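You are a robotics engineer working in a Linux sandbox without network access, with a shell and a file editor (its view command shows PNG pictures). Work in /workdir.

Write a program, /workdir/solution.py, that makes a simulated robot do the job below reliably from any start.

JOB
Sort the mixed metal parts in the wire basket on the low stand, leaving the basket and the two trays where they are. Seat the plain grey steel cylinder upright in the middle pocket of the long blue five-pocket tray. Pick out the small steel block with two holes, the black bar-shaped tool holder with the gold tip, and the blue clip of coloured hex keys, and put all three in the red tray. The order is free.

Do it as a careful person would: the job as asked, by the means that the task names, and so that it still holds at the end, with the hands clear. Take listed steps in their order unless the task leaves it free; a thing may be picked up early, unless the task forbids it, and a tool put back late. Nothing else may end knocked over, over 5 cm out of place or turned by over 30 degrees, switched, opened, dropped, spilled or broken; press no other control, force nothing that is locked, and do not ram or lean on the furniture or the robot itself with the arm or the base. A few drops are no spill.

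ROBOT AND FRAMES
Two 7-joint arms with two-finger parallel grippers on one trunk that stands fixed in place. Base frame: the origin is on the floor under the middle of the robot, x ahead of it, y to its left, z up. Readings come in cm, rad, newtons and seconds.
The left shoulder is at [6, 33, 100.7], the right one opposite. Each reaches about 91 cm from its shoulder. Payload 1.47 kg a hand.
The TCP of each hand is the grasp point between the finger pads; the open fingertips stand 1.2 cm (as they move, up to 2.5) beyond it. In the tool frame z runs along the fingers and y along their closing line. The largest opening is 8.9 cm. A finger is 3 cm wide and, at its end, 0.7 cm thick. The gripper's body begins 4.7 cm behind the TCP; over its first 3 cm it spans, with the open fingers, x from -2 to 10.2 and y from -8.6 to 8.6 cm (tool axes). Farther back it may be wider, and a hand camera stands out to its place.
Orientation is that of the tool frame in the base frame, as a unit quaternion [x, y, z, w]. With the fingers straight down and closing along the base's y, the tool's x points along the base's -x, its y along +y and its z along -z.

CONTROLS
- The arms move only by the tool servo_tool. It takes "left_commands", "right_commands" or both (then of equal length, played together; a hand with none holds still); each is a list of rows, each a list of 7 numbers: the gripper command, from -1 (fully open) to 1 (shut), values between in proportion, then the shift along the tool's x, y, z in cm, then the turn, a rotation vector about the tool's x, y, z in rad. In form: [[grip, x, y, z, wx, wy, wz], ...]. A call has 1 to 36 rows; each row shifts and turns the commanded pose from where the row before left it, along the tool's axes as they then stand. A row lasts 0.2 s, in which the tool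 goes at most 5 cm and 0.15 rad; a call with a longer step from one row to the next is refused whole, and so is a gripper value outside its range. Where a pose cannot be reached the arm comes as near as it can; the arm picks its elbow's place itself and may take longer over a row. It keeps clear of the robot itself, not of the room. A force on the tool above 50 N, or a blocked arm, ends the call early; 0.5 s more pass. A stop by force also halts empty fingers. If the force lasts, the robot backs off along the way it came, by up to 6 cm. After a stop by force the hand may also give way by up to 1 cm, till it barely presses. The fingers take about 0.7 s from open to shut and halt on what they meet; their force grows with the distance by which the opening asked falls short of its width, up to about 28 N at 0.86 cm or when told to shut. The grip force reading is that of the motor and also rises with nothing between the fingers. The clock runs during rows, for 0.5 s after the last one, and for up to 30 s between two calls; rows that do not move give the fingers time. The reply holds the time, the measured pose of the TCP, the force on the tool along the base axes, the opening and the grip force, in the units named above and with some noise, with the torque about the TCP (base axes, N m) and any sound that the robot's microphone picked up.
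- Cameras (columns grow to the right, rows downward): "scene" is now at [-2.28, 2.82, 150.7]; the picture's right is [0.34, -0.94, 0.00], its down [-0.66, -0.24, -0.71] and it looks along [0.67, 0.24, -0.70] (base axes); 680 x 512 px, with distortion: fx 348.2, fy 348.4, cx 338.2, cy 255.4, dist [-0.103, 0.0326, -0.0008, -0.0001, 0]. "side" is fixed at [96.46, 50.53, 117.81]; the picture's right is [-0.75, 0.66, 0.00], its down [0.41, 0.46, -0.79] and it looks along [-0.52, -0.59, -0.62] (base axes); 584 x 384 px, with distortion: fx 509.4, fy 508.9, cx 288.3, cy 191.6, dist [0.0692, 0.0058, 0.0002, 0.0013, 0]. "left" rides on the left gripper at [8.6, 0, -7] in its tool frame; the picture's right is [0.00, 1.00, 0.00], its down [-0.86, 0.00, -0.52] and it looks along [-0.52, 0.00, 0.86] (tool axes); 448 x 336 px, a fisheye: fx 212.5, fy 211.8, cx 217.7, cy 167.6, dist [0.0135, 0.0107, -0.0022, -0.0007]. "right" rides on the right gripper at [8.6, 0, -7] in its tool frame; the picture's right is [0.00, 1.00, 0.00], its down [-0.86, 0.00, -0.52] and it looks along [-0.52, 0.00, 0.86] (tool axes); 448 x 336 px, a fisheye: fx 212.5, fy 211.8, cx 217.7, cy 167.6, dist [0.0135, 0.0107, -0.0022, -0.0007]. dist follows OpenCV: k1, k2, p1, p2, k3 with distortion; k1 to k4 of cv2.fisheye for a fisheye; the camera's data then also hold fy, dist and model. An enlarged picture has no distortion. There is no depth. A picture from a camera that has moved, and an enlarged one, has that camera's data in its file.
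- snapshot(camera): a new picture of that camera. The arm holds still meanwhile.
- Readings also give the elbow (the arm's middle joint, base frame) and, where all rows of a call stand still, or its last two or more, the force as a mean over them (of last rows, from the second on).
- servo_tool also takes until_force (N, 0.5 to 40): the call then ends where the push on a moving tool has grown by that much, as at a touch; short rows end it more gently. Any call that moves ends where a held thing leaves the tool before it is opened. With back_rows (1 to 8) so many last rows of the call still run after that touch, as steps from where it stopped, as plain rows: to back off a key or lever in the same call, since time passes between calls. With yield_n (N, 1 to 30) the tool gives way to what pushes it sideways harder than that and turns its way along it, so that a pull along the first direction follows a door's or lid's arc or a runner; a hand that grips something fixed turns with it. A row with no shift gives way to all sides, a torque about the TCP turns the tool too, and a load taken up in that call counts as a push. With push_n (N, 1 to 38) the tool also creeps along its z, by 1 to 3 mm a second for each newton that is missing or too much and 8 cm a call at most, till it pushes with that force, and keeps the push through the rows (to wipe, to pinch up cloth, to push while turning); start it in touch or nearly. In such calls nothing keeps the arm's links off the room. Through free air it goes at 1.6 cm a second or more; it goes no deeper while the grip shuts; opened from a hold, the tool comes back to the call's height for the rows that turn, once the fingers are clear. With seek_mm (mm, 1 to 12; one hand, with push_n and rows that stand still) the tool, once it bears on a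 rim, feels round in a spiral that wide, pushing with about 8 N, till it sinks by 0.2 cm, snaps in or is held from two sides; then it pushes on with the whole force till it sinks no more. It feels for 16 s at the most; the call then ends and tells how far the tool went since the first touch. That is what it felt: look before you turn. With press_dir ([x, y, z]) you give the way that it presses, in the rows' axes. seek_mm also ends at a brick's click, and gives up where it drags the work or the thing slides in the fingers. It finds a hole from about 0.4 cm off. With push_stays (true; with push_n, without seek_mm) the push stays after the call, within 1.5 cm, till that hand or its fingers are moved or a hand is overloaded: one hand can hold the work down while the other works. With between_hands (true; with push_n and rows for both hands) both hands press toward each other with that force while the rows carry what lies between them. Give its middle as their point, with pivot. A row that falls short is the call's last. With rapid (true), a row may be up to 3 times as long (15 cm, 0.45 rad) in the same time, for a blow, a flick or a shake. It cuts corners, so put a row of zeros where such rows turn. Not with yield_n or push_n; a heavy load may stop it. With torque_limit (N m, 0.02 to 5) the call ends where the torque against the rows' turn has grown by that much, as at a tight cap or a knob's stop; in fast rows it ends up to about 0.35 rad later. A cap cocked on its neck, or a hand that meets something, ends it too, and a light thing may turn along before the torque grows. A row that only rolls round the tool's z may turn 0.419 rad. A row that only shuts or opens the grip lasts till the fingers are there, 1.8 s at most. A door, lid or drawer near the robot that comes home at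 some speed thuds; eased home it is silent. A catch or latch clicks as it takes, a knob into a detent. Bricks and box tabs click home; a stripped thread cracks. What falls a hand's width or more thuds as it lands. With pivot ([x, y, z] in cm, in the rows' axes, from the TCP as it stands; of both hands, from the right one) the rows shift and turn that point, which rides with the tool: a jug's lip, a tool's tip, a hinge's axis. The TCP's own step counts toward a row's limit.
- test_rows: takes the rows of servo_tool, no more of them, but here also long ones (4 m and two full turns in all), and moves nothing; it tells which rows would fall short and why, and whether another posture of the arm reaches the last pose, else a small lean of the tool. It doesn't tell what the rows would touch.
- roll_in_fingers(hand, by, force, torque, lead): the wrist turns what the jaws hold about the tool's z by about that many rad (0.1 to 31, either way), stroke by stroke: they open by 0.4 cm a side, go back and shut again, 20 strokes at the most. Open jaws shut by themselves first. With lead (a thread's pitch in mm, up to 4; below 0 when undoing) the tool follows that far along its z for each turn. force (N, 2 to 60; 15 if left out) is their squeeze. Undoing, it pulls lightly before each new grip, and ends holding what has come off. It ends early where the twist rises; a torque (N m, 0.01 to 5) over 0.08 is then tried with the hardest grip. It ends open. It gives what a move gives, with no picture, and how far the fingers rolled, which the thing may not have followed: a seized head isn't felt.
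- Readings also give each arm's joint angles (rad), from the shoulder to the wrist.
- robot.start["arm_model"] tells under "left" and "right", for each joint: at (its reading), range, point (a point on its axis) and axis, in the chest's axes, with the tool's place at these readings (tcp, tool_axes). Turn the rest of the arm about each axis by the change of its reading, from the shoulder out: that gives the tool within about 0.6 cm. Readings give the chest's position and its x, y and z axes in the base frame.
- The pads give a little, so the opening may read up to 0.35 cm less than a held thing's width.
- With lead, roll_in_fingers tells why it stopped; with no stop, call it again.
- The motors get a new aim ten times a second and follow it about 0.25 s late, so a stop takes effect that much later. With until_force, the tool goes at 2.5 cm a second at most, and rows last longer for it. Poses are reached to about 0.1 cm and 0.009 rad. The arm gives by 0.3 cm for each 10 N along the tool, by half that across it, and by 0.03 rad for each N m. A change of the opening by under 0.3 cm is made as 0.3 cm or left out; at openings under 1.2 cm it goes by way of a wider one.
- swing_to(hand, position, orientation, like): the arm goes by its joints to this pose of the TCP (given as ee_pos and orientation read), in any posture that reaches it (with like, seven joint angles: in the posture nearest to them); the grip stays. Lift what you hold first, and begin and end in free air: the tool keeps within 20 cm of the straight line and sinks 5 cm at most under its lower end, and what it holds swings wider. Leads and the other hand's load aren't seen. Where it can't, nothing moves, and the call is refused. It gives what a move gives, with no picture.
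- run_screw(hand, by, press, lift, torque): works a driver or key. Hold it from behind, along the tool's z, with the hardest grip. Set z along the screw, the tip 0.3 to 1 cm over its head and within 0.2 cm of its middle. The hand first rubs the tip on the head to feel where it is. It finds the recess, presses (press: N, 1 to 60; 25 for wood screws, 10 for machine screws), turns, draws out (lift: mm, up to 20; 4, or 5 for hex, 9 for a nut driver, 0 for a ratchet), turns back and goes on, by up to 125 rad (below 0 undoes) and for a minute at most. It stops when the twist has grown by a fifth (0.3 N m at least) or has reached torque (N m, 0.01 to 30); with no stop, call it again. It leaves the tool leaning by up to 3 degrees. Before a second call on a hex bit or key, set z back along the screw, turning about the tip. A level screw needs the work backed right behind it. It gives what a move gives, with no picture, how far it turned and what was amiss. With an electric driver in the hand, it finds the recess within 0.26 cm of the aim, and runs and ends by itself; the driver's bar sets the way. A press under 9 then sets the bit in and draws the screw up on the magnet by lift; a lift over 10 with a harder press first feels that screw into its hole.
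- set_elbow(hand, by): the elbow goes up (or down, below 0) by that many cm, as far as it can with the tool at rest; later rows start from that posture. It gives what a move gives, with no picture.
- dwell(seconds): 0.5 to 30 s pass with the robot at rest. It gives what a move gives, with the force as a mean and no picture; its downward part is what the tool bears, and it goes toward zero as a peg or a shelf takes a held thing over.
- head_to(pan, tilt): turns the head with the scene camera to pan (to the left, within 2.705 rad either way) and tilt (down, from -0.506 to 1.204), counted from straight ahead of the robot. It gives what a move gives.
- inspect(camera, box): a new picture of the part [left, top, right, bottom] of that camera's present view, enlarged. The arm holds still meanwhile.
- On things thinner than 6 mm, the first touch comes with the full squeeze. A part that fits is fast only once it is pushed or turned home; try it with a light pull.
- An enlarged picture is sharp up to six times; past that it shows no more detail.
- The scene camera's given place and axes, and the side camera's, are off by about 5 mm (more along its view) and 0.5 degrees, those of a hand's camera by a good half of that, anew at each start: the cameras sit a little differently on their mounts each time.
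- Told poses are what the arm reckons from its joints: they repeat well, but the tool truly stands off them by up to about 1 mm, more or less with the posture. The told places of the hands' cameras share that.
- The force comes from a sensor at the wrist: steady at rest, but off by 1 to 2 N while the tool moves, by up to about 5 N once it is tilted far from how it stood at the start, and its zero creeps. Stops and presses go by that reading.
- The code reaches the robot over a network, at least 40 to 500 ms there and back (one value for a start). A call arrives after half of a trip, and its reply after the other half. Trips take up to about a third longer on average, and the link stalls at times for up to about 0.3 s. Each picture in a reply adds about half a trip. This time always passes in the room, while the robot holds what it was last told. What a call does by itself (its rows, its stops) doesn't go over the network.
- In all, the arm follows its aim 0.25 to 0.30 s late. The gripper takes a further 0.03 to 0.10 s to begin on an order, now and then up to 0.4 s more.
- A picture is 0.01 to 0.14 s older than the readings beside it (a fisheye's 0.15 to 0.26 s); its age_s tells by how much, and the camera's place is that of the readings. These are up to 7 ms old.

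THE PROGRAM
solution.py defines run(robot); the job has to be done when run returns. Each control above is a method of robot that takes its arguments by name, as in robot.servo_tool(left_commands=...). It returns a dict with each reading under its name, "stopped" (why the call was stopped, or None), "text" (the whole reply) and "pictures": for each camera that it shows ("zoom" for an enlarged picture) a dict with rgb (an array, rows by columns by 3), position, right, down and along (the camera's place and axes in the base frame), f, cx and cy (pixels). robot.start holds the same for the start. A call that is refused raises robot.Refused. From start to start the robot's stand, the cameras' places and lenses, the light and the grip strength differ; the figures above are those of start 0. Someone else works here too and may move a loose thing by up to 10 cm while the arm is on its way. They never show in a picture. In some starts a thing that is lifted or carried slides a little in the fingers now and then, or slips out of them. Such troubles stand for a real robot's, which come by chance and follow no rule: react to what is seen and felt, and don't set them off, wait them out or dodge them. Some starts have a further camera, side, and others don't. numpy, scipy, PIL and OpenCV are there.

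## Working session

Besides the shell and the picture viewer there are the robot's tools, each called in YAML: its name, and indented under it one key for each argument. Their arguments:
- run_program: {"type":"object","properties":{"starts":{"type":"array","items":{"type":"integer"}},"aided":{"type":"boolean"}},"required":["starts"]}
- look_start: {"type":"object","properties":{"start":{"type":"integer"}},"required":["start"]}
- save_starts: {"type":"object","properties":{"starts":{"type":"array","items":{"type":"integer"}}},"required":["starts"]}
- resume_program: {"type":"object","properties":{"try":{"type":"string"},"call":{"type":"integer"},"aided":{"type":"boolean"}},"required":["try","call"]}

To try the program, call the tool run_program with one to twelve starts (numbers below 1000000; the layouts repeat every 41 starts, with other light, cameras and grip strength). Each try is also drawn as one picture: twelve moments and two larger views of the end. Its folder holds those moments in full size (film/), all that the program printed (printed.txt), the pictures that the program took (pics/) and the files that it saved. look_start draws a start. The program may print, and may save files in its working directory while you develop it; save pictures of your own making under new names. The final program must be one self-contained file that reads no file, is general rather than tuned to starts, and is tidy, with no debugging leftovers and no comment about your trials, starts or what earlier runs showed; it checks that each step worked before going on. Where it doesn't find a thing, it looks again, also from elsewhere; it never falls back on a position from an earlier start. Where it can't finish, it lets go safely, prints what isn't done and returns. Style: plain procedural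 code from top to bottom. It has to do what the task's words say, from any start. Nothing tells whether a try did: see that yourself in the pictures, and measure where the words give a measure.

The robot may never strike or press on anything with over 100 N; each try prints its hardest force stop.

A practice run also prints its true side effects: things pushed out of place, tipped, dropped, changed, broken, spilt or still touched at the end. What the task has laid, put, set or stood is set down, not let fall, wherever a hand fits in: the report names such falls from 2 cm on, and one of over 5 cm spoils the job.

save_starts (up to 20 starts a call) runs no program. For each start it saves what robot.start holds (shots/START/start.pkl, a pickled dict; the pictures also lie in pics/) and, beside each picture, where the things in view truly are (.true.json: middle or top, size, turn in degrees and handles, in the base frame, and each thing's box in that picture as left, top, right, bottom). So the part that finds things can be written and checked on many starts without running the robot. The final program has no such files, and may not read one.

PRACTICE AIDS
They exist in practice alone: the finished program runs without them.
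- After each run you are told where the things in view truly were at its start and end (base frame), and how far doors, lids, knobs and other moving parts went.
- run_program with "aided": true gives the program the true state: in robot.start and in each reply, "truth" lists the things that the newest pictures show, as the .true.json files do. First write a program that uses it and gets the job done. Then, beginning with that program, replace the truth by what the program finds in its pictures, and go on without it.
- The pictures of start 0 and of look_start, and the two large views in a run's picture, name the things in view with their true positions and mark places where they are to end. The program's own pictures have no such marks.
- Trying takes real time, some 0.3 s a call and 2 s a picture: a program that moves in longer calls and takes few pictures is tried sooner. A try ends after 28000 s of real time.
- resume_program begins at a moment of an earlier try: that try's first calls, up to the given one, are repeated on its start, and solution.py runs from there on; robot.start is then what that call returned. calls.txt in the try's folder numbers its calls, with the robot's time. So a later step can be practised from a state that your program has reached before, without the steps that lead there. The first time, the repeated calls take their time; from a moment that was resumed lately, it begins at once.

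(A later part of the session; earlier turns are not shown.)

```bash
cd /workdir; cat src/d_plan.py
```

```text
# ---------------------------------------------------------------- choosing grasps and places


def tightness(spare, enough):
    """A cost that grows from 0 to 1 as the spare room shrinks from enough to nothing."""
    return np.clip(1 - spare / enough, 0, 1) ** 2


def pad_depth(width, tilt):
    """How far the pads' lowest corner is below the TCP."""
    return fingertip(width) * np.cos(tilt) + PAD_HALF * abs(np.sin(tilt))


def hold_cost(name, size, tool):
    """How poorly the pads hold a thing, given the tool's pose in one of the thing's lying frames."""
    across, along = np.meshgrid(np.linspace(-1.45, 1.45, 15), fingertip(size[1]) - np.linspace(0.1, 4.0, 20))
    pad = carried(tool, np.column_stack([across.ravel(), 0 * across.ravel(), along.ravel()]))[:, [0, 2]]
    face, least = size[[0, 2]] / 2, 2.0
    if name == "cylinder":
        face, least = np.where(face > 2.5, face, 0.3), 1.3
    patch = pad[np.all(np.abs(pad) <= face, axis=1)]
    area = len(patch) * 0.0425
    if area < least:
        return np.inf
    middle = patch.mean(0)
    twist = WEIGHT[name] * abs(middle[0]) / np.linalg.norm(patch - middle, axis=1).mean()
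    return np.inf if twist > 18 else twist / 18 + (least / area) ** 2


def holds(name, pose, roll=0.0):
    """The ways in which the pads could take a thing in this pose, with the hand leaning sideways by roll.

    Each has its cost, the tool's pose, the width between the pads, and the thing's pose in the tool's frame.
    """
    found = []
    for frame, size in lying_frames(name, pose):
        if size[1] > 6:
            continue
        standing = size[2] > 5
        offsets = (-1.2, -0.6, 0.0) if name == "cylinder" and standing else np.arange(-size[0] / 2 - 1, 3, 0.4)
        lifts = (2.4, 3.0) if standing else (0.3, 0.8, 1.3)
        for tilt, offset, lift in product(TILTS, offsets, lifts):
            local = shift(offset, 0, lift + pad_depth(size[1], tilt) - size[2] / 2) @ lean(tilt)
            cost = hold_cost(name, size, local) + 0.3 * abs(tilt) + 4 * abs(roll) + (size[1] > size[0] + 0.1)
            if np.isfinite(cost):
                tool = frame @ raised(turn(x=roll), abs(np.sin(roll)) * (size[1] / 2 + 1.2)) @ local
                found.append(SimpleNamespace(cost=cost, tool=tool, width=size[1],
                                             opening=size[1] + size[2] * abs(np.sin(roll)) * (name != "cylinder"),
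                                             held=np.linalg.inv(frame @ local) @ pose))
    return found


def grasps(job, name, hand):
    """Those holds that this hand reaches and has room for, cheapest first, each with the opening to come with."""
    pose = job.poses[name]
    boxes = surroundings(job, without=[name]) + [(*box, -0.1) for box in thing_boxes(name, pose)]
    found = []
    for roll in (0.0, 0.2, -0.2, 0.4, -0.4):
        options = holds(name, pose, roll)
        tools = np.array([option.tool for option in options])
        reach = spare_reach(hand, tools)
        for play, opening in product((1.6, 0.7), {option.opening for option in options}):
            todo = np.flatnonzero((reach > 0) & [option.opening == opening for option in options])
            room = np.min([hand_gaps(job, hand, raised(tools[todo], rise), opening + spare, boxes)
                           for rise, spare in [(0, 0.3), *product(RISES, [play])]], 0)
            for i, spare in zip(todo[room > 0], room[room > 0]):
                options[i].cost += tightness(reach[i], 1.5) + 0.5 * tightness(spare, 0.3) + 0.5 * (play < 1)
                options[i].cost += sum(np.exp(-np.sum((difference(tools[i], tool) / [1, 1, 1, 0.15, 0.15, 0.15]) ** 2))
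                                       for tool in job.failed_grasps)
                options[i].play = play
                found.append(options[i])
                reach[i] = -1
        if len(found) > 10:
            break
    return sorted(found, key=lambda grasp: grasp.cost)


def tray_frame(job):
    """A frame on the red tray's floor, with x along the tray and away from the right shoulder."""
    frame = job.poses["red"] @ shift(z=FLOOR - SIZE["red"][2] / 2)
    if frame[:3, 0] @ (frame[:3, 3] - SHOULDER["right"]) < 0:
        frame = frame @ turn(z=np.pi)
    return frame


def tray_corners(job, name):
    return carried(np.linalg.inv(tray_frame(job)) @ job.poses[name], CORNERS * SIZE[name] / 2)


def tray_width(job, name):
    """The length of that side of a part which lies most nearly across the red tray."""
    return SIZE[name][np.abs(tray_frame(job)[:3, 1] @ job.poses[name][:3, :3]).argmax()]


def wall_gap(job, name):
    """How much room a part in the red tray would free by lying flush against its wall."""
    return SIZE["red"][1] / 2 - WALL - tray_width(job, name) - np.min(TRAY_SIDE[name] * tray_corners(job, name)[:, 1])


def resting_ways(name, pose):
    """Turns of a thing's own frame that lay it lengthwise along x, the same side up as now if it lies."""
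    frames = [(frame, size) for frame, size in lying_frames(name, pose) if size[0] == SIZE[name].max()]
    if frames:
        return [(np.linalg.inv(frame) @ pose, size) for frame, size in frames]
    return [(turn(x=x) @ turn(z=z), SIZE[name]) for x, z in product((0, np.pi), repeat=2)]


def tray_places(job, name):
    """Poses for a part in the red tray, with their costs and the height each is let go above its rest.

    The three parts only just fit side by side: the clip goes forward by one wall, the block back by the
    other, and the holder, nose first, between them. Lower places are always preferred.
    """
    frame, inside = tray_frame(job), SIZE["red"][:2] / 2 - WALL
    others = [(*box, 0.0) for other in job.poses.keys() - {name, *TRAYS} for box in thing_boxes(other, job.poses[other])]
    side = TRAY_SIDE.get(name, 0)
    poses, costs, drops = [], [], []
    for way, size in resting_ways(name, job.poses[name]):
        length, across = inside[0] - size[0] / 2 - 0.4, inside[1] - size[1] / 2 - 1.9
        for pitch, yaw in np.radians(list(product(TRAY_PITCH[name], TRAY_YAW[name]))):
            grid = np.array(list(product(np.linspace(-length, length, 26 if side else 6),
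                                         np.linspace(-across, across, 5 if side else 37))))
            low = size[0] / 2 * np.sin(pitch) + size[2] / 2 * np.cos(pitch)
            turned = turn(z=yaw) @ turn(y=pitch) @ way
            level = np.array([frame @ shift(x, y, low) @ turned for x, y in grid])
            rest, spare = np.full(len(grid), 9.0), np.zeros(len(grid))
            for height in np.arange(4.0, -0.01, -0.2):
                room = thing_gaps(name, raised(level, height), others)
                free = (room > -0.08) & ((rest <= height + 0.21) | (height > 3.99))
                rest[free], spare[free] = height, room[free]
            cost = 3 * rest + 6 * pitch + abs(yaw) - 3 * np.minimum(spare, 0.4)
            if side:
                cost += (2.0 if side > 0 else 0.4) * (length - side * grid[:, 0]) + 0.5 * (across - side * grid[:, 1])
            for drop in (0.0, 0.6, 1.2):
                poses += [raised(pose, height + drop) for pose, height in zip(level[rest < 5], rest[rest < 5])]
                costs += list(cost[rest < 5] + 2 * drop)
                drops += [drop] * np.sum(rest < 5)
    return np.array(poses), np.array(costs), np.array(drops)


def pocket_pose(job):
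    """The cylinder's pose when it is seated in the middle pocket."""
    return job.poses["blue"] @ shift(z=FLOOR + (SIZE["cylinder"][2] - SIZE["blue"][2]) / 2)


def final_places(job, name):
    if name != "cylinder":
        return tray_places(job, name)
    seat = shift(*pocket_pose(job)[:3, 3])
    poses = np.array([seat @ turn(z=z) @ turn(x=x) for z in np.radians(range(0, 360, 5)) for x in (0, np.pi)])
    return poses, np.zeros(len(poses)), np.zeros(len(poses))


def floor_places(job, name):
    """Free places on the basket's floor for a part; a cylinder that has fallen over is tipped up till it rights itself."""
    ways = [way for way, _ in resting_ways(name, job.poses[name])]
    if name != "cylinder":
        ways = ways[:1]
    elif abs(job.poses[name][2, 2]) > 0.7:
        ways = [turn(), turn(x=np.pi)]
    else:
        ways = [turn(y=-1.3) @ way for way in ways]
    poses = []
    for way, z in product(ways, np.radians(range(0, 360, 30))):
        turned = shift(z=half_height(name, way)) @ turn(z=z) @ way
        poses += [job.basket @ shift(x, y) @ turned for x in np.arange(-22, 23, 1.5) for y in np.arange(-10.5, 11, 1.5)]
    poses = np.array(poses)
    room = thing_gaps(name, poses, surroundings(job, without=[name], room=0.8)[1:])
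    keep = (room > 0) & ~is_over(job, "red", poses)
    away = np.linalg.norm(poses[keep, :2, 3] - job.poses[name][:2, 3], axis=1)
    return poses[keep], 0.03 * away + tightness(room[keep], 1.5), np.zeros(keep.sum())


def swing_between(tools, other):
    """The angle between the fingers' closing lines."""
    return np.arccos(np.clip(tools[..., :3, 1] @ other[:3, 1], -1, 1))


def best_pairs(job, name, hand, options, places, count=1, slack=0.0):
    """The cheapest pairs of a hold and a place at which the hand reaches, fits and can open, with margins less slack."""
    poses, place_costs, drops = places
    if not options or not len(poses):
        return []
    boxes = surroundings(job, without=[name], room=0.1)
    pairs = []
    for g, grasp in enumerate(options):
        tools = poses @ np.linalg.inv(grasp.held)
        reach = spare_reach(hand, tools) + slack
        cost = grasp.cost + place_costs + 0.7 * tightness(reach, 1.0) + 0.1 * swing_between(tools, grasp.tool)
        pairs += [np.column_stack([cost, 0 * cost + g, np.arange(len(poses))])[reach > 0]]
    pairs = np.concatenate(pairs)
    pairs = pairs[np.argsort(pairs[:, 0])][:150000]
    to_tool = np.linalg.inv([option.held for option in options])
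    found = []
    for start in range(0, len(pairs), 1500):
        if len(found) >= count and found[count - 1].cost < pairs[start, 0] + 0.2:
            break
        costs, g, p = pairs[start:start + 1500].T
        g, p = g.astype(int), p.astype(int)
        tools, widths = poses[p] @ to_tool[g], np.array([options[k].width for k in g])
        room = np.full(len(g), 9.0)
        for width, rise in product(set(widths), RISES):
            todo = (widths == width) & (room > 0)
            spare = hand_gaps(job, hand, raised(tools[todo], rise), width + RELEASE, boxes) + slack
            room[todo] = np.minimum(room[todo], spare)
        found += [SimpleNamespace(cost=costs[i] + tightness(room[i], 0.3), hand=hand, grasp=options[g[i]],
                                  tool=tools[i], pose=poses[p[i]], drop=drops[p[i]]) for i in np.flatnonzero(room > 0)]
        found.sort(key=lambda pair: pair.cost)
    return found[:count]


def relay_places(job, name, ideal):
    """Places on the basket's floor from which a part can be taken with one of the ideal holds."""
    poses, costs, drops = floor_places(job, name)
    onward = np.full(len(poses), np.inf)
    boxes = surroundings(job, without=[name])
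    for pair in ideal[:3]:
        for flip in (turn(), turn(z=np.pi), turn(x=np.pi), turn(y=np.pi)):
            tools = poses @ flip @ np.linalg.inv(pair.grasp.held)
            reach = spare_reach(pair.hand, tools)
            todo = np.flatnonzero(reach > 0.5)
            room = np.min([hand_gaps(job, pair.hand, raised(tools[todo], rise), pair.grasp.width + 2.6, boxes)
                           for rise in (0.6, HOVER)], 0)
            cost = pair.cost - ideal[0].cost + tightness(reach[todo], 2.5) + tightness(room, 0.8)
            cost += np.maximum(swing_between(tools[todo], pair.tool) - 0.7, 0)
            onward[todo] = np.minimum(onward[todo], np.where(room > 0, cost, np.inf))
    keep = np.isfinite(onward)
    return poses[keep], (costs + onward)[keep], drops[keep]


def plan_part(job, name, tolerance):
    """The next move for a part: to its final place, or to a stop from which that can be done much better."""
    def cheapest(options, places, count=1):
        pairs = [pair for hand in SHOULDER for pair in best_pairs(job, name, hand, options[hand], places, count)]
        return sorted(pairs, key=lambda pair: pair.cost)

    options = {hand: grasps(job, name, hand) for hand in SHOULDER}
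    places = final_places(job, name)
    direct = cheapest(options, places)
    ideal = cheapest(dict.fromkeys(SHOULDER, holds(name, job.poses[name])), places, 10)
    if direct:
        # A wide turn on the way lets the elbow drift, so it is better made at a stop.
        cost = direct[0].cost + max(swing_between(direct[0].tool, direct[0].grasp.tool) - 0.7, 0)
        if not ideal or cost < ideal[0].cost + tolerance:
            return direct[0], None
    stops = relay_places(job, name, ideal) if ideal else floor_places(job, name)
    relay = cheapest({hand: options[hand][:150] for hand in SHOULDER}, stops)
    if relay:
        return relay[0], stops
    if direct:
        return direct[0], None
    raise Trouble(f"there is no way to move the {WORDS[name]}")


def plan_slide(job, name):
    """How to slide a part that lies in the red tray over to its wall, to make room for the next one.

    The hand either closes on wall and part together, one finger outside, or pushes with shut fingers.
    """
    side, frame = TRAY_SIDE[name], tray_frame(job)
    corners, width = tray_corners(job, name), tray_width(job, name)
    outside, far = SIZE["red"][1] / 2, (side * corners[:, 1]).min()
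    span = outside - far + 0.8
    squeeze = (outside + 0.4 - span / 2, span), (outside - (width + WALL) / 2, width + WALL)
    push = (far - FINGER - 0.4, 0.0), (outside - WALL - width - FINGER + 0.4, 0.0)
    boxes, beside = surroundings(job, room=0.1), surroundings(job, without=["red", name], room=0.1)
    best = None
    for hand, way, tilt, x, lift in product(SHOULDER, (squeeze, push), TILTS, np.arange(-7, 7, 0.3), (0.3, 0.8, 1.3)):
        (first, wide), (last, narrow) = way
        tip = x + fingertip(narrow) * np.sin(tilt) + PAD_HALF * np.cos(tilt) * np.array([-1, 1])
        overlap = min(tip[1], corners[:, 0].max()) - max(tip[0], corners[:, 0].min())
        cost = 0.15 * abs(tip.mean() - corners[:, 0].mean()) + 0.3 * (abs(tilt) + lift) - 0.5 * overlap + (way is push)
        if wide > FULL_OPENING or overlap < 1 or lift + 0.8 + 0.6 * (way is push) > corners[:, 2].max():
            continue
        start, end = (frame @ shift(x, side * y, lift + pad_depth(narrow, tilt)) @ lean(tilt) for y in (first, last))
        reach = spare_reach(hand, [start, end]).min()
        if reach > 0 and (not best or cost < best.cost):
            room = min(hand_gaps(job, hand, [raised(start, rise) for rise in RISES], wide, boxes).min(),
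                       hand_gaps(job, hand, [raised(end, rise) for rise in RISES], min(narrow + 0.8, wide), beside).min())
            cost += tightness(reach, 0.5) + tightness(room, 0.3)
            if room > 0 and (not best or cost < best.cost):
                best = SimpleNamespace(cost=cost, hand=hand, start=start, end=end, wide=wide, narrow=narrow)
    return best
```

```bash
cd /workdir; cat src/e_move.py src/f_look.py
```

```text
# ---------------------------------------------------------------- moving


def tool_pose(reading, hand):
    pose = shift(*reading[hand + "_ee_pos"])
    pose[:3, :3] = Rotation.from_quat(reading[hand + "_orientation"]).as_matrix()
    return pose


def grip_command(opening):
    return float(np.clip(1 - 2 * opening / FULL_OPENING, -1, 1))


def set_opening(job, hand, opening):
    """Open or close the fingers, and tell how far apart they are then."""
    job.opening[hand] = opening
    job.now = job.robot.servo_tool(**{hand + "_commands": [[grip_command(opening)] + [0.0] * 6] * 3})
    return job.now[hand + "_width"]


def move(job, hand, way, guard=None, step=3.0, opening=None):
    """Go straight through the poses of the way, and tell whether the last one was reached.

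    With a guard, the hand stops where it meets that force. With an opening, the fingers go there meanwhile.
    """
    poses = [job.tool[hand]]
    for goal in way:
        poses += between(poses[-1], goal, step, 0.12)
    openings = np.linspace(job.opening[hand], job.opening[hand] if opening is None else opening, len(poses))
    job.opening[hand] = openings[-1]
    rows = []
    for before, after, width in zip(poses, poses[1:] + poses[-1:], [*openings[1:], openings[-1]]):
        rows.append([grip_command(width), *map(float, difference(np.eye(4), np.linalg.inv(before) @ after))])
    for first in range(0, len(rows), 36):
        job.now = job.robot.servo_tool(**{hand + "_commands": rows[first:first + 36]},
                                       **({"until_force": guard} if guard else {}))
        if job.now["stopped"]:
            break
    job.tool[hand] = tool_pose(job.now, hand)
    if job.load and job.load.hand == hand:
        job.poses[job.load.name] = job.tool[hand] @ job.load.held
        if abs(job.now[hand + "_width"] - job.load.width) > 0.5:
            raise Slip(f"the {WORDS[job.load.name]} has slipped from the fingers")
    error = difference(job.tool[hand], way[-1])
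    return not job.now["stopped"] and np.linalg.norm(error[:3]) < 1.0 and np.linalg.norm(error[3:]) < 0.05


def route(job, hand, goal):
    """The lowest way up, across and down that the arm reaches and that keeps hand and load clear."""
    start, load = job.tool[hand], job.load if job.load and job.load.hand == hand else None
    width, joints = load.width if load else job.opening[hand], np.array(job.now[hand + "_joint angles"])

    def clear(poses, room, sag):
        boxes = surroundings(job, without=[load.name] if load else [], room=room)
        spare = min(spare_reach(hand, poses).min() + 0.2, hand_gaps(job, hand, poses, width, boxes).min() + 0.1)
        return spare > 0 and (not load or thing_gaps(load.name, raised(poses, -sag) @ load.held, boxes).min() > 0)

    for lift, inward, about in product(np.arange(0, 20), (0, 4, 8), (0, np.pi)):
        level = max(start[2, 3], goal[2, 3]) + lift
        first, last = raised(start, level - start[2, 3]), raised(goal, level - goal[2, 3])
        middle = nudged(first, difference(first, last) / 2)
        middle = nudged(middle, np.r_[inward * unit(SHOULDER[hand] - middle[:3, 3]) * [1, 1, 0], 0, 0, about])
        across = [first] + between(first, middle, 1.5, 0.1) + between(middle, last, 1.5, 0.1)
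        upright = [raised(end, rise) for end in (start, goal) for rise in np.arange(HOVER, level - end[2, 3], 1.5)]
        way = [first, middle, last, goal]
        if clear(np.array(across), 0.9, SAG) and clear(np.array(upright + [first]), 0.0, 0.0):
            if arm_room(job, hand, joints, [start] + way) > min(0.0, arm_room(job, hand, joints, [start] * 2) - 0.1):
                return way
    raise Trouble(f"the {hand} hand finds no free way")


def travel(job, hand, goal):
    """Go to a pose by a free route, feeling the way wherever the hand is down among the things."""
    way = route(job, hand, goal)
    low = job.basket[2, 3] + 12
    if way[0][2, 3] < low:
        legs = [(way[:1], None), (way[1:], BUMP)]
    elif goal[2, 3] < low:
        legs = [(way[:3] + [raised(goal, low - goal[2, 3])], None), ([goal], BUMP)]
    else:
        legs = [(way, None)]
    for leg, guard in legs:
        if not move(job, hand, leg, guard):
            raise Trouble(f"the {hand} hand was stopped on its way")


def swing(job, hand, tool, like):
    job.now = job.robot.swing_to(hand=hand, position=tool[:3, 3].tolist(), like=list(map(float, like)),
                                 orientation=Rotation.from_matrix(tool[:3, :3]).as_quat().tolist())
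    job.tool[hand] = tool_pose(job.now, hand)


def approach(job, hand, work, opening):
    """Go to the first of the poses of some work; high above it, set the elbow so that the wrist stays clear in all."""
    gate = raised(work[0], job.basket[2, 3] + GATE_HEIGHT - work[0][2, 3])
    travel(job, hand, gate)
    set_opening(job, hand, opening)
    joints = np.array(job.now[hand + "_joint angles"])
    options = [joints] + postures(job, hand, joints)
    rooms = np.array([arm_room(job, hand, option, [gate] + work) for option in options])
    best = np.argmax(np.minimum(rooms, 2.0) - [0.6 * abs(option[2]) + 0.3 * (option is not joints) for option in options])
    if rooms[best] < 0:
        raise Trouble(f"the {hand} wrist would come too near the basket")
    if best:
        swing(job, hand, gate, options[best])
    travel(job, hand, work[0])


def rise(job, hand, height=HOVER):
    if not move(job, hand, [raised(job.tool[hand], height)], step=1.0):
        raise Trouble(f"the {hand} hand was stopped on its way up")


def lower(job, hand, tool, beyond, way=()):
    """Go down a way to a pose, and up to so far beyond, until something is felt; tell how high above it that is."""
    if move(job, hand, [*way, raised(tool, 0.6)], TOUCH, step=0.4):
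        move(job, hand, [raised(tool, -beyond)], TOUCH, step=0.12)
    return job.tool[hand][2, 3] - tool[2, 3]


def parked(hand):
    return shift(42, SHOULDER[hand][1], PARK_HEIGHT) @ lean(0)


def lift_out(job, hand):
    move(job, hand, [raised(job.tool[hand], max(PARK_HEIGHT - job.tool[hand][2, 3], 0))])
    if job.tool[hand][2, 3] < PARK_HEIGHT - 3:
        raise Trouble(f"the {hand} hand does not get up high enough")


def park(job, hand):
    """Lift a hand straight up, and swing it aside into the arm's usual posture."""
    lift_out(job, hand)
    swing(job, hand, parked(hand), ELBOW_UP)


def ready_arms(job):
    """Lift both hands, draw them back out of the head's view, and turn their cameras ahead."""
    for hand in SHOULDER:
        lift_out(job, hand)
    for hand in SHOULDER:
        move(job, hand, [shift(*(parked(hand) - job.tool[hand])[:3, 3]) @ job.tool[hand]])
        swing(job, hand, parked(hand), ELBOW_UP)


def use_hand(job, hand):
    """Only one hand is over the basket at a time."""
    if job.hand != hand:
        park(job, job.hand)
        job.hand = hand

# ---------------------------------------------------------------- looking


def camera_mount(job, hand):
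    """The told pose of a hand's camera in the tool's frame."""
    return np.linalg.inv(tool_pose(job.robot.start, hand)) @ camera_pose(job.robot.start["pictures"][hand])


def zoom(job, hand, points):
    """An enlarged view, by a hand's camera, of the part of its picture that holds these points."""
    lens = job.robot.start["pictures"][hand]
    pixels, frame = project(lens, job.tool[hand] @ camera_mount(job, hand), points), np.array(lens["rgb"].shape[1::-1])
    low, high = np.maximum(pixels.min(0), 0), np.minimum(pixels.max(0), frame)
    side = int(np.clip((high - low).max(), 100, frame.min()))
    corner = np.clip((low + high - side) / 2, 0, frame - side).astype(int)
    picture = job.robot.inspect(camera=hand, box=[*corner.tolist(), *(corner + side).tolist()])["pictures"]["zoom"]
    return view_of(job, hand, picture, picture["position"][2] - job.basket[2, 3])


def around(job, name, margin):
    """The corners of a thing and its surroundings; of the long tray only its three middle pockets."""
    return carried(job.poses[name], CORNERS * (np.minimum(SIZE[name] / 2, 8.5) + [margin, margin, 0]))


def find_basket(job):
    """Turn the head till it sees a basket's rim with both trays inside."""
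    for pan, tilt in HEAD_TURNS:
        job.now = job.robot.head_to(pan=pan, tilt=tilt)
        rows, columns = job.robot.start["pictures"]["scene"]["rgb"].shape[:2]
        box = [columns // 6, rows // 6, columns * 5 // 6, rows * 5 // 6]
        views = [view_of(job, "scene", job.robot.inspect(camera="scene", box=box)["pictures"]["zoom"], 115)]
        rims = [search(job, views, "basket", shift(65, 0, height), (60, 75), 2 * RIM) for height in range(45, 90, 3)]
        poses = [fit(job, views, "basket", raised(rim, -RIM[2]), LEVEL, WIDE)
                 for _, rim in sorted(rims, key=lambda found: -found[0])[:4]]
        basket = max(poses, key=lambda pose: match(job, views, "basket", pose))
        if all(search(job, views, tray, raised(basket, SIZE[tray][2]), RIM[:2], SIZE[tray])[0] > 0.1 for tray in TRAYS):
            job.basket = basket if basket[:3, 1] @ (basket[:3, 3] - SHOULDER["right"]) > 0 else basket @ turn(z=np.pi)
            return
    raise Trouble("the basket with the two trays is not to be seen")


def calibrate(job, hand):
    """Find where a hand's camera really sits, from how it sees the open fingers against several backgrounds."""
    mount, views = camera_mount(job, hand), []
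    for tilt in (0.8, 0.6, 0.4):
        move(job, hand, [parked(hand) @ turn(y=tilt)], opening=FULL_OPENING)
        views.append(zoom(job, hand, carried(job.tool[hand], CORNERS * [2, 6, 2])))
        views[-1].pose, views[-1].hand = mount, []
    move(job, hand, [parked(hand)])
    fingers = fit(job, views, "fingers", np.eye(4), FREE[:3], (*COARSE, 0.5, 0.5, 0.25))
    if np.linalg.norm(fingers[:3, 3]) < 1.2:
        job.mounts[hand] = np.linalg.inv(fingers @ mount) @ mount


def viewpoint(job, x, y, height=26.0):
    """A pose from which the right hand's camera looks down into the basket, drawn in to where the arm reaches."""
    tool = job.basket @ shift(x, y, height) @ turn(z=np.pi / 2) @ lean(0.44)
    inward = unit((SHOULDER["right"] - tool[:3, 3]) * [1, 1, 0])
    poses = np.array([shift(*(inward * way)) @ tool for way in range(30)])
    return poses[np.argmax(spare_reach("right", poses) >= 2)]


def measure_basket(job):
    """The head tells the basket's place only roughly; measure its rim with the right hand's camera."""
    views = []
    for x in (-8, 4):
        travel(job, "right", viewpoint(job, x, -10, 32))
        picture = job.robot.snapshot(camera="right")["pictures"]["right"]
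        views.append(view_of(job, "right", picture, picture["position"][2] - job.basket[2, 3] - RIM[2]))
    poses = [fit(job, views, "basket", raised(job.basket, change), LEVEL, WIDE + COARSE + FINE) for change in (0, -2, 2)]
    job.basket = max(poses, key=lambda pose: match(job, views, "basket", pose))


def survey(job):
    """Find everything in the basket anew; while something does not show clearly, look from more places."""
    use_hand(job, "right")
    views = []
    for pair in VIEWPOINTS:
        for x, y in pair:
            travel(job, "right", viewpoint(job, x, y))
            set_opening(job, "right", FULL_OPENING)
            views += [zoom(job, "right", carried(job.basket, CORNERS * [14, 15, 0] + [half, 0, 2])) for half in (11, -11)]
        before, job.poses, least = job.poses, {}, 1.0
        for name in (*TRAYS, "cylinder", "keys", "holder", "block"):
            pose, score = locate(job, views, name, before.get(name))
            least = min(least, score)
            if score > FAINT:
                job.poses[name] = pose
        if least > CLEAR:
            break
    if not all(tray in job.poses for tray in TRAYS):
        raise Trouble("the two trays are not to be seen")
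    return views


def measure_floor(job, views):
    """Set the height of the basket's floor by the trays that stand on it."""
    change = np.mean([(fit(job, views, tray, job.poses[tray], LEVEL, FINE * 2) - job.poses[tray])[2, 3] for tray in TRAYS])
    job.basket = raised(job.basket, change)


def remeasure(job, view, name):
    """Take a thing's pose from a close view, and tell whether it is still about where it was."""
    before = job.poses[name]
    pose, score = refit(job, [view], name, [before], FLAT)
    _, rival = refit(job, [view], name, [shift(*(way * before[:3, 0])) @ before for way in (2, -2, 4, -4)], FLAT)
    still = score > max(FAINT, 0.88 * rival) and farthest_move(name, before, pose) < 0.9
    if still:
        job.poses[name] = pose
    return still


def confirm(job, view, name):
    """Make sure of a thing's pose before acting on it; with the red tray, of the parts in it too."""
    if not remeasure(job, view, name):
        raise Trouble(f"the {WORDS[name]} is not where it was")
    for part in PARTS:
        if name == "red" and part in job.poses and is_placed(job, part) and is_over(job, "red", job.poses[part]):
            remeasure(job, view, part)


def look_at_load(job, *trays):
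    """Measure how the load sits in the fingers, and from the same spot the tray below; tell how far the load shifted."""
    load, tool = job.load, job.tool[job.load.hand]
    expected = tool @ load.held
    pose = locate_held(job, zoom(job, load.hand, around(job, load.name, 1.2)), load.name, tool, expected)
    # The pads keep the load in their middle, so what it seems to be off sideways is the camera's error.
    centring = shift(*(tool[:3, 1] * (tool[:3, 1] @ (expected - pose)[:3, 3])))
    job.poses[load.name] = centring @ pose
    load.held = np.linalg.inv(tool) @ job.poses[load.name]
    for tray in trays:
        view = zoom(job, load.hand, around(job, tray, 2.0))
        view.pose = centring @ view.pose
        confirm(job, view, tray)
    return farthest_move(load.name, expected, job.poses[load.name])
```

```bash
cd /workdir; cat src/g_task.py
```

```text
# ---------------------------------------------------------------- the steps of the job


def take(job, name, plan):
    """Look once more from above the part, go down, shut the fingers on it, lift it and see that it came along."""
    hand, grasp = plan.hand, plan.grasp
    use_hand(job, hand)
    opening = grasp.opening + grasp.play
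    on_part = np.linalg.inv(job.poses[name]) @ grasp.tool
    above = raised(grasp.tool, HOVER)
    approach(job, hand, [above, grasp.tool, above, raised(plan.tool, HOVER), plan.tool], opening)
    confirm(job, zoom(job, hand, around(job, name, 2.5)), name)
    tool = job.poses[name] @ on_part
    if not move(job, hand, [raised(tool, HOVER), tool], TOUCH, step=0.5):
        if np.linalg.norm((job.tool[hand] - tool)[:3, 3]) > 0.4:
            raise Trouble(f"the hand met something on its way down to the {WORDS[name]}")
        rise(job, hand, 0.2)
    held = shift(*(np.linalg.inv(job.tool[hand]) @ tool)[:3, 3] * [1, 0, 1]) @ grasp.held
    tool = job.tool[hand]
    if abs(set_opening(job, hand, 0.0) - grasp.width) > 0.35:
        set_opening(job, hand, opening)
        raise Trouble(f"the fingers did not close on the {WORDS[name]} as they should")
    job.load = SimpleNamespace(name=name, hand=hand, held=held, taken=held, width=grasp.width)
    rise(job, hand, 3.0)
    if look_at_load(job) > 1.0:
        lower(job, hand, tool, 0.0)
        release(job, RELEASE)
        raise Slip(f"the {WORDS[name]} has slid in the fingers")


def release(job, play):
    hand, width = job.load.hand, job.load.width
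    job.load = None
    set_opening(job, hand, width + play)
    rise(job, hand)


def aim_at(job, places, limit):
    """The best of the places for the load as it now sits in the fingers; a slight swing need not be made good."""
    load, way = job.load, difference(job.load.taken, job.load.held)
    options = [SimpleNamespace(held=held, cost=cost, width=load.width, tool=job.tool[load.hand]) for held, cost in
               ((load.held, 0.0), (shift(*way[:3]) @ load.taken, 12 * np.linalg.norm(way[3:])))]
    pairs = best_pairs(job, load.name, load.hand, options, places, slack=0.15)
    if not pairs or pairs[0].cost > limit:
        raise Slip(f"the {WORDS[load.name]} has shifted too far in the fingers")
    return pairs[0]


def put_in_tray(job, plan):
    """Line the part up with the tray and lower it; if it lands on something, try a little aside."""
    name, hand, limit = job.load.name, job.load.hand, plan.cost - plan.grasp.cost + 2.5
    travel(job, hand, raised(plan.tool, HOVER + 0.4))
    for aside, allowed in ((0.0, 0.6), (0.2, 0.6), (-0.2, 0.6), (0.0, 1.5)):
        look_at_load(job, "red")
        plan = aim_at(job, tray_places(job, name), limit)
        across = tray_frame(job)[:3, 1] * TRAY_SIDE["keys"]
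        tool = shift(*(aside * across)) @ plan.tool
        way = [raised(tool, HOVER + 0.4)]
        if name == "holder":
            # The gap is narrow: come down clear of the clip, then lean on the clip's side to miss the block.
            wide, tool = shift(*(-0.35 * across)) @ tool, shift(*(0.1 * across)) @ tool
            way = [raised(wide, HOVER + 0.4), raised(wide, 1.15), raised(tool, 1.05)]
        height = lower(job, hand, tool, 0.0 if plan.drop else 0.5, way)
        if height < allowed and height + plan.drop < 1.8:
            release(job, RELEASE)
            return
        rise(job, hand, HOVER + 0.4 - height)
    raise Trouble(f"the {WORDS[name]} met something on its way into the tray")


def put_in_pocket(job, plan):
    """Line the cylinder up with the pocket and lower it; if it lands on a wall, try a little aside."""
    hand = job.load.hand
    travel(job, hand, raised(plan.tool, 2.4))
    for aside in [(0, 0), (0, 0), (0.18, 0), (-0.18, 0), (0, 0.18), (0, -0.18)]:
        look_at_load(job, "blue")
        tool = shift(*(job.poses["blue"][:3, :2] @ aside)) @ aim_at(job, final_places(job, "cylinder"), 3.0).tool
        if lower(job, hand, tool, 0.8, [raised(tool, 1.9)]) < 0.6:
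            release(job, 1.6)
            return
        rise(job, hand, 0.8)
    raise Trouble("the cylinder does not go into the pocket")


def put_on_floor(job, plan, places):
    hand = job.load.hand
    travel(job, hand, raised(plan.tool, 2.6))
    look_at_load(job)
    tool = aim_at(job, places, np.inf).tool
    travel(job, hand, raised(tool, 2.4))
    lower(job, hand, tool, 1.0)
    release(job, RELEASE)


def move_part(job, name):
    """Take a part one move nearer to where it belongs. A grasp that came to nothing is shunned afterwards."""
    job.tries[name] += 1
    plan, stops = plan_part(job, name, 0.7 * (job.stops[name] + 1) ** 2)
    try:
        take(job, name, plan)
        if stops is not None:
            put_on_floor(job, plan, stops)
            job.stops[name] += 1
        elif name == "cylinder":
            put_in_pocket(job, plan)
        else:
            put_in_tray(job, plan)
    except Trouble as trouble:
        if not isinstance(trouble, Slip):
            job.failed_grasps.append(plan.grasp.tool)
            job.stops[name] = 0
        raise


def slide_part(job, name):
    job.slides[name] += 1
    plan = plan_slide(job, name)
    if not plan:
        return
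    hand = plan.hand
    use_hand(job, hand)
    on_tray = np.linalg.inv(job.poses["red"]) @ [plan.start, plan.end]
    approach(job, hand, [raised(plan.start, HOVER + 0.4), plan.start, plan.end], plan.wide)
    confirm(job, zoom(job, hand, around(job, "red", 2.5)), "red")
    start, end = job.poses["red"] @ on_tray
    if not move(job, hand, [raised(start, HOVER + 0.4), start], TOUCH, step=0.4):
        if np.linalg.norm((job.tool[hand] - start)[:3, 3]) > 0.4:
            raise Trouble(f"the hand met something beside the {WORDS[name]}")
        rise(job, hand, 0.3)
    end = raised(end, (job.tool[hand] - start)[2, 3])
    move(job, hand, [end], SHOVE, step=0.1, opening=max(plan.narrow - 0.3, 0))
    if plan.narrow:
        set_opening(job, hand, job.now[hand + "_width"] + 0.8)
    else:
        move(job, hand, [nudged(job.tool[hand], 0.2 * difference(end, start))])
    rise(job, hand)


def recover(job):
    """After a trouble: set down whatever is still held, on a free place or else right below, and take the hand away."""
    hand = job.hand
    job.now = job.robot.dwell(seconds=1.0)
    job.tool[hand] = tool_pose(job.now, hand)
    if job.load and abs(job.now[hand + "_width"] - job.load.width) < 0.5:
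        try:
            places = floor_places(job, job.load.name)
            put_on_floor(job, aim_at(job, places, np.inf), places)
        except (Trouble, job.robot.Refused) as trouble:
            print("Trouble:", trouble)
            job.now = job.robot.dwell(seconds=1.0)
    held, job.load = job.load, None
    if held and job.now[hand + "_width"] > 0.8:
        move(job, hand, [raised(job.tool[hand], job.basket[2, 3] + 2.5 - job.tool[hand][2, 3])], TOUCH, step=0.3)
        set_opening(job, hand, job.now[hand + "_width"] + RELEASE)
    move(job, hand, [raised(job.tool[hand], HOVER)], step=1.0)
    park(job, hand)


def is_placed(job, name):
    if not job.poses.keys() >= {name, *TRAYS} or (job.load and job.load.name == name):
        return False
    if name == "cylinder":
        off = job.poses[name][:3, 3] - pocket_pose(job)[:3, 3]
        return np.hypot(off[0], off[1]) < 0.5 and abs(off[2]) < 0.6 and abs(job.poses[name][2, 2]) > 0.99
    corners = tray_corners(job, name)
    return np.all(np.abs(corners[:, :2]) < SIZE["red"][:2] / 2 + 0.1) and corners[:, 2].mean() < SIZE["red"][2]


def next_step(job):
    """The step to do next and the part that it is for, or None when nothing more can be done."""
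    waiting = [name for name in PARTS if not is_placed(job, name)]
    for name in TRAY_SIDE:
        if name not in waiting and "holder" in waiting and job.slides[name] < 3 and wall_gap(job, name) > 0.25:
            return slide_part, name
    waiting = [name for name in waiting if name in job.poses and job.tries[name] < 12]
    return (move_part, min(waiting, key=lambda name: job.tries[name] // 6)) if waiting else None


def sort_parts(job):
    """Look, do one step, and look again, till everything is in its place; then take the hand away."""
    troubled = False
    for _ in range(45):
        try:
            if troubled:
                recover(job)
            troubled = False
            survey(job)
            step = next_step(job)
            if not step:
                break
            step[0](job, step[1])
        except (Trouble, job.robot.Refused) as trouble:
            print("Trouble:", trouble)
            troubled = True
    if troubled:
        recover(job)
    park(job, job.hand)


def run(robot):
    job = SimpleNamespace(robot=robot, now=robot.start, hand="right", load=None, basket=None, poses={}, mounts={},
                          tool={hand: tool_pose(robot.start, hand) for hand in SHOULDER},
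                          opening=dict.fromkeys(SHOULDER, FULL_OPENING), edges=edge_models(),
                          tries=Counter(), stops=Counter(), slides=Counter(), failed_grasps=[])
    try:
        ready_arms(job)
        find_basket(job)
        for hand in SHOULDER:
            calibrate(job, hand)
        measure_basket(job)
        measure_floor(job, survey(job))
        sort_parts(job)
    except (Trouble, robot.Refused) as trouble:
        print("Trouble:", trouble)
    missing = [WORDS[name] for name in PARTS if not is_placed(job, name)]
    print("Not in place: " + ", ".join(missing) if missing else "All four parts are in their places.")
```

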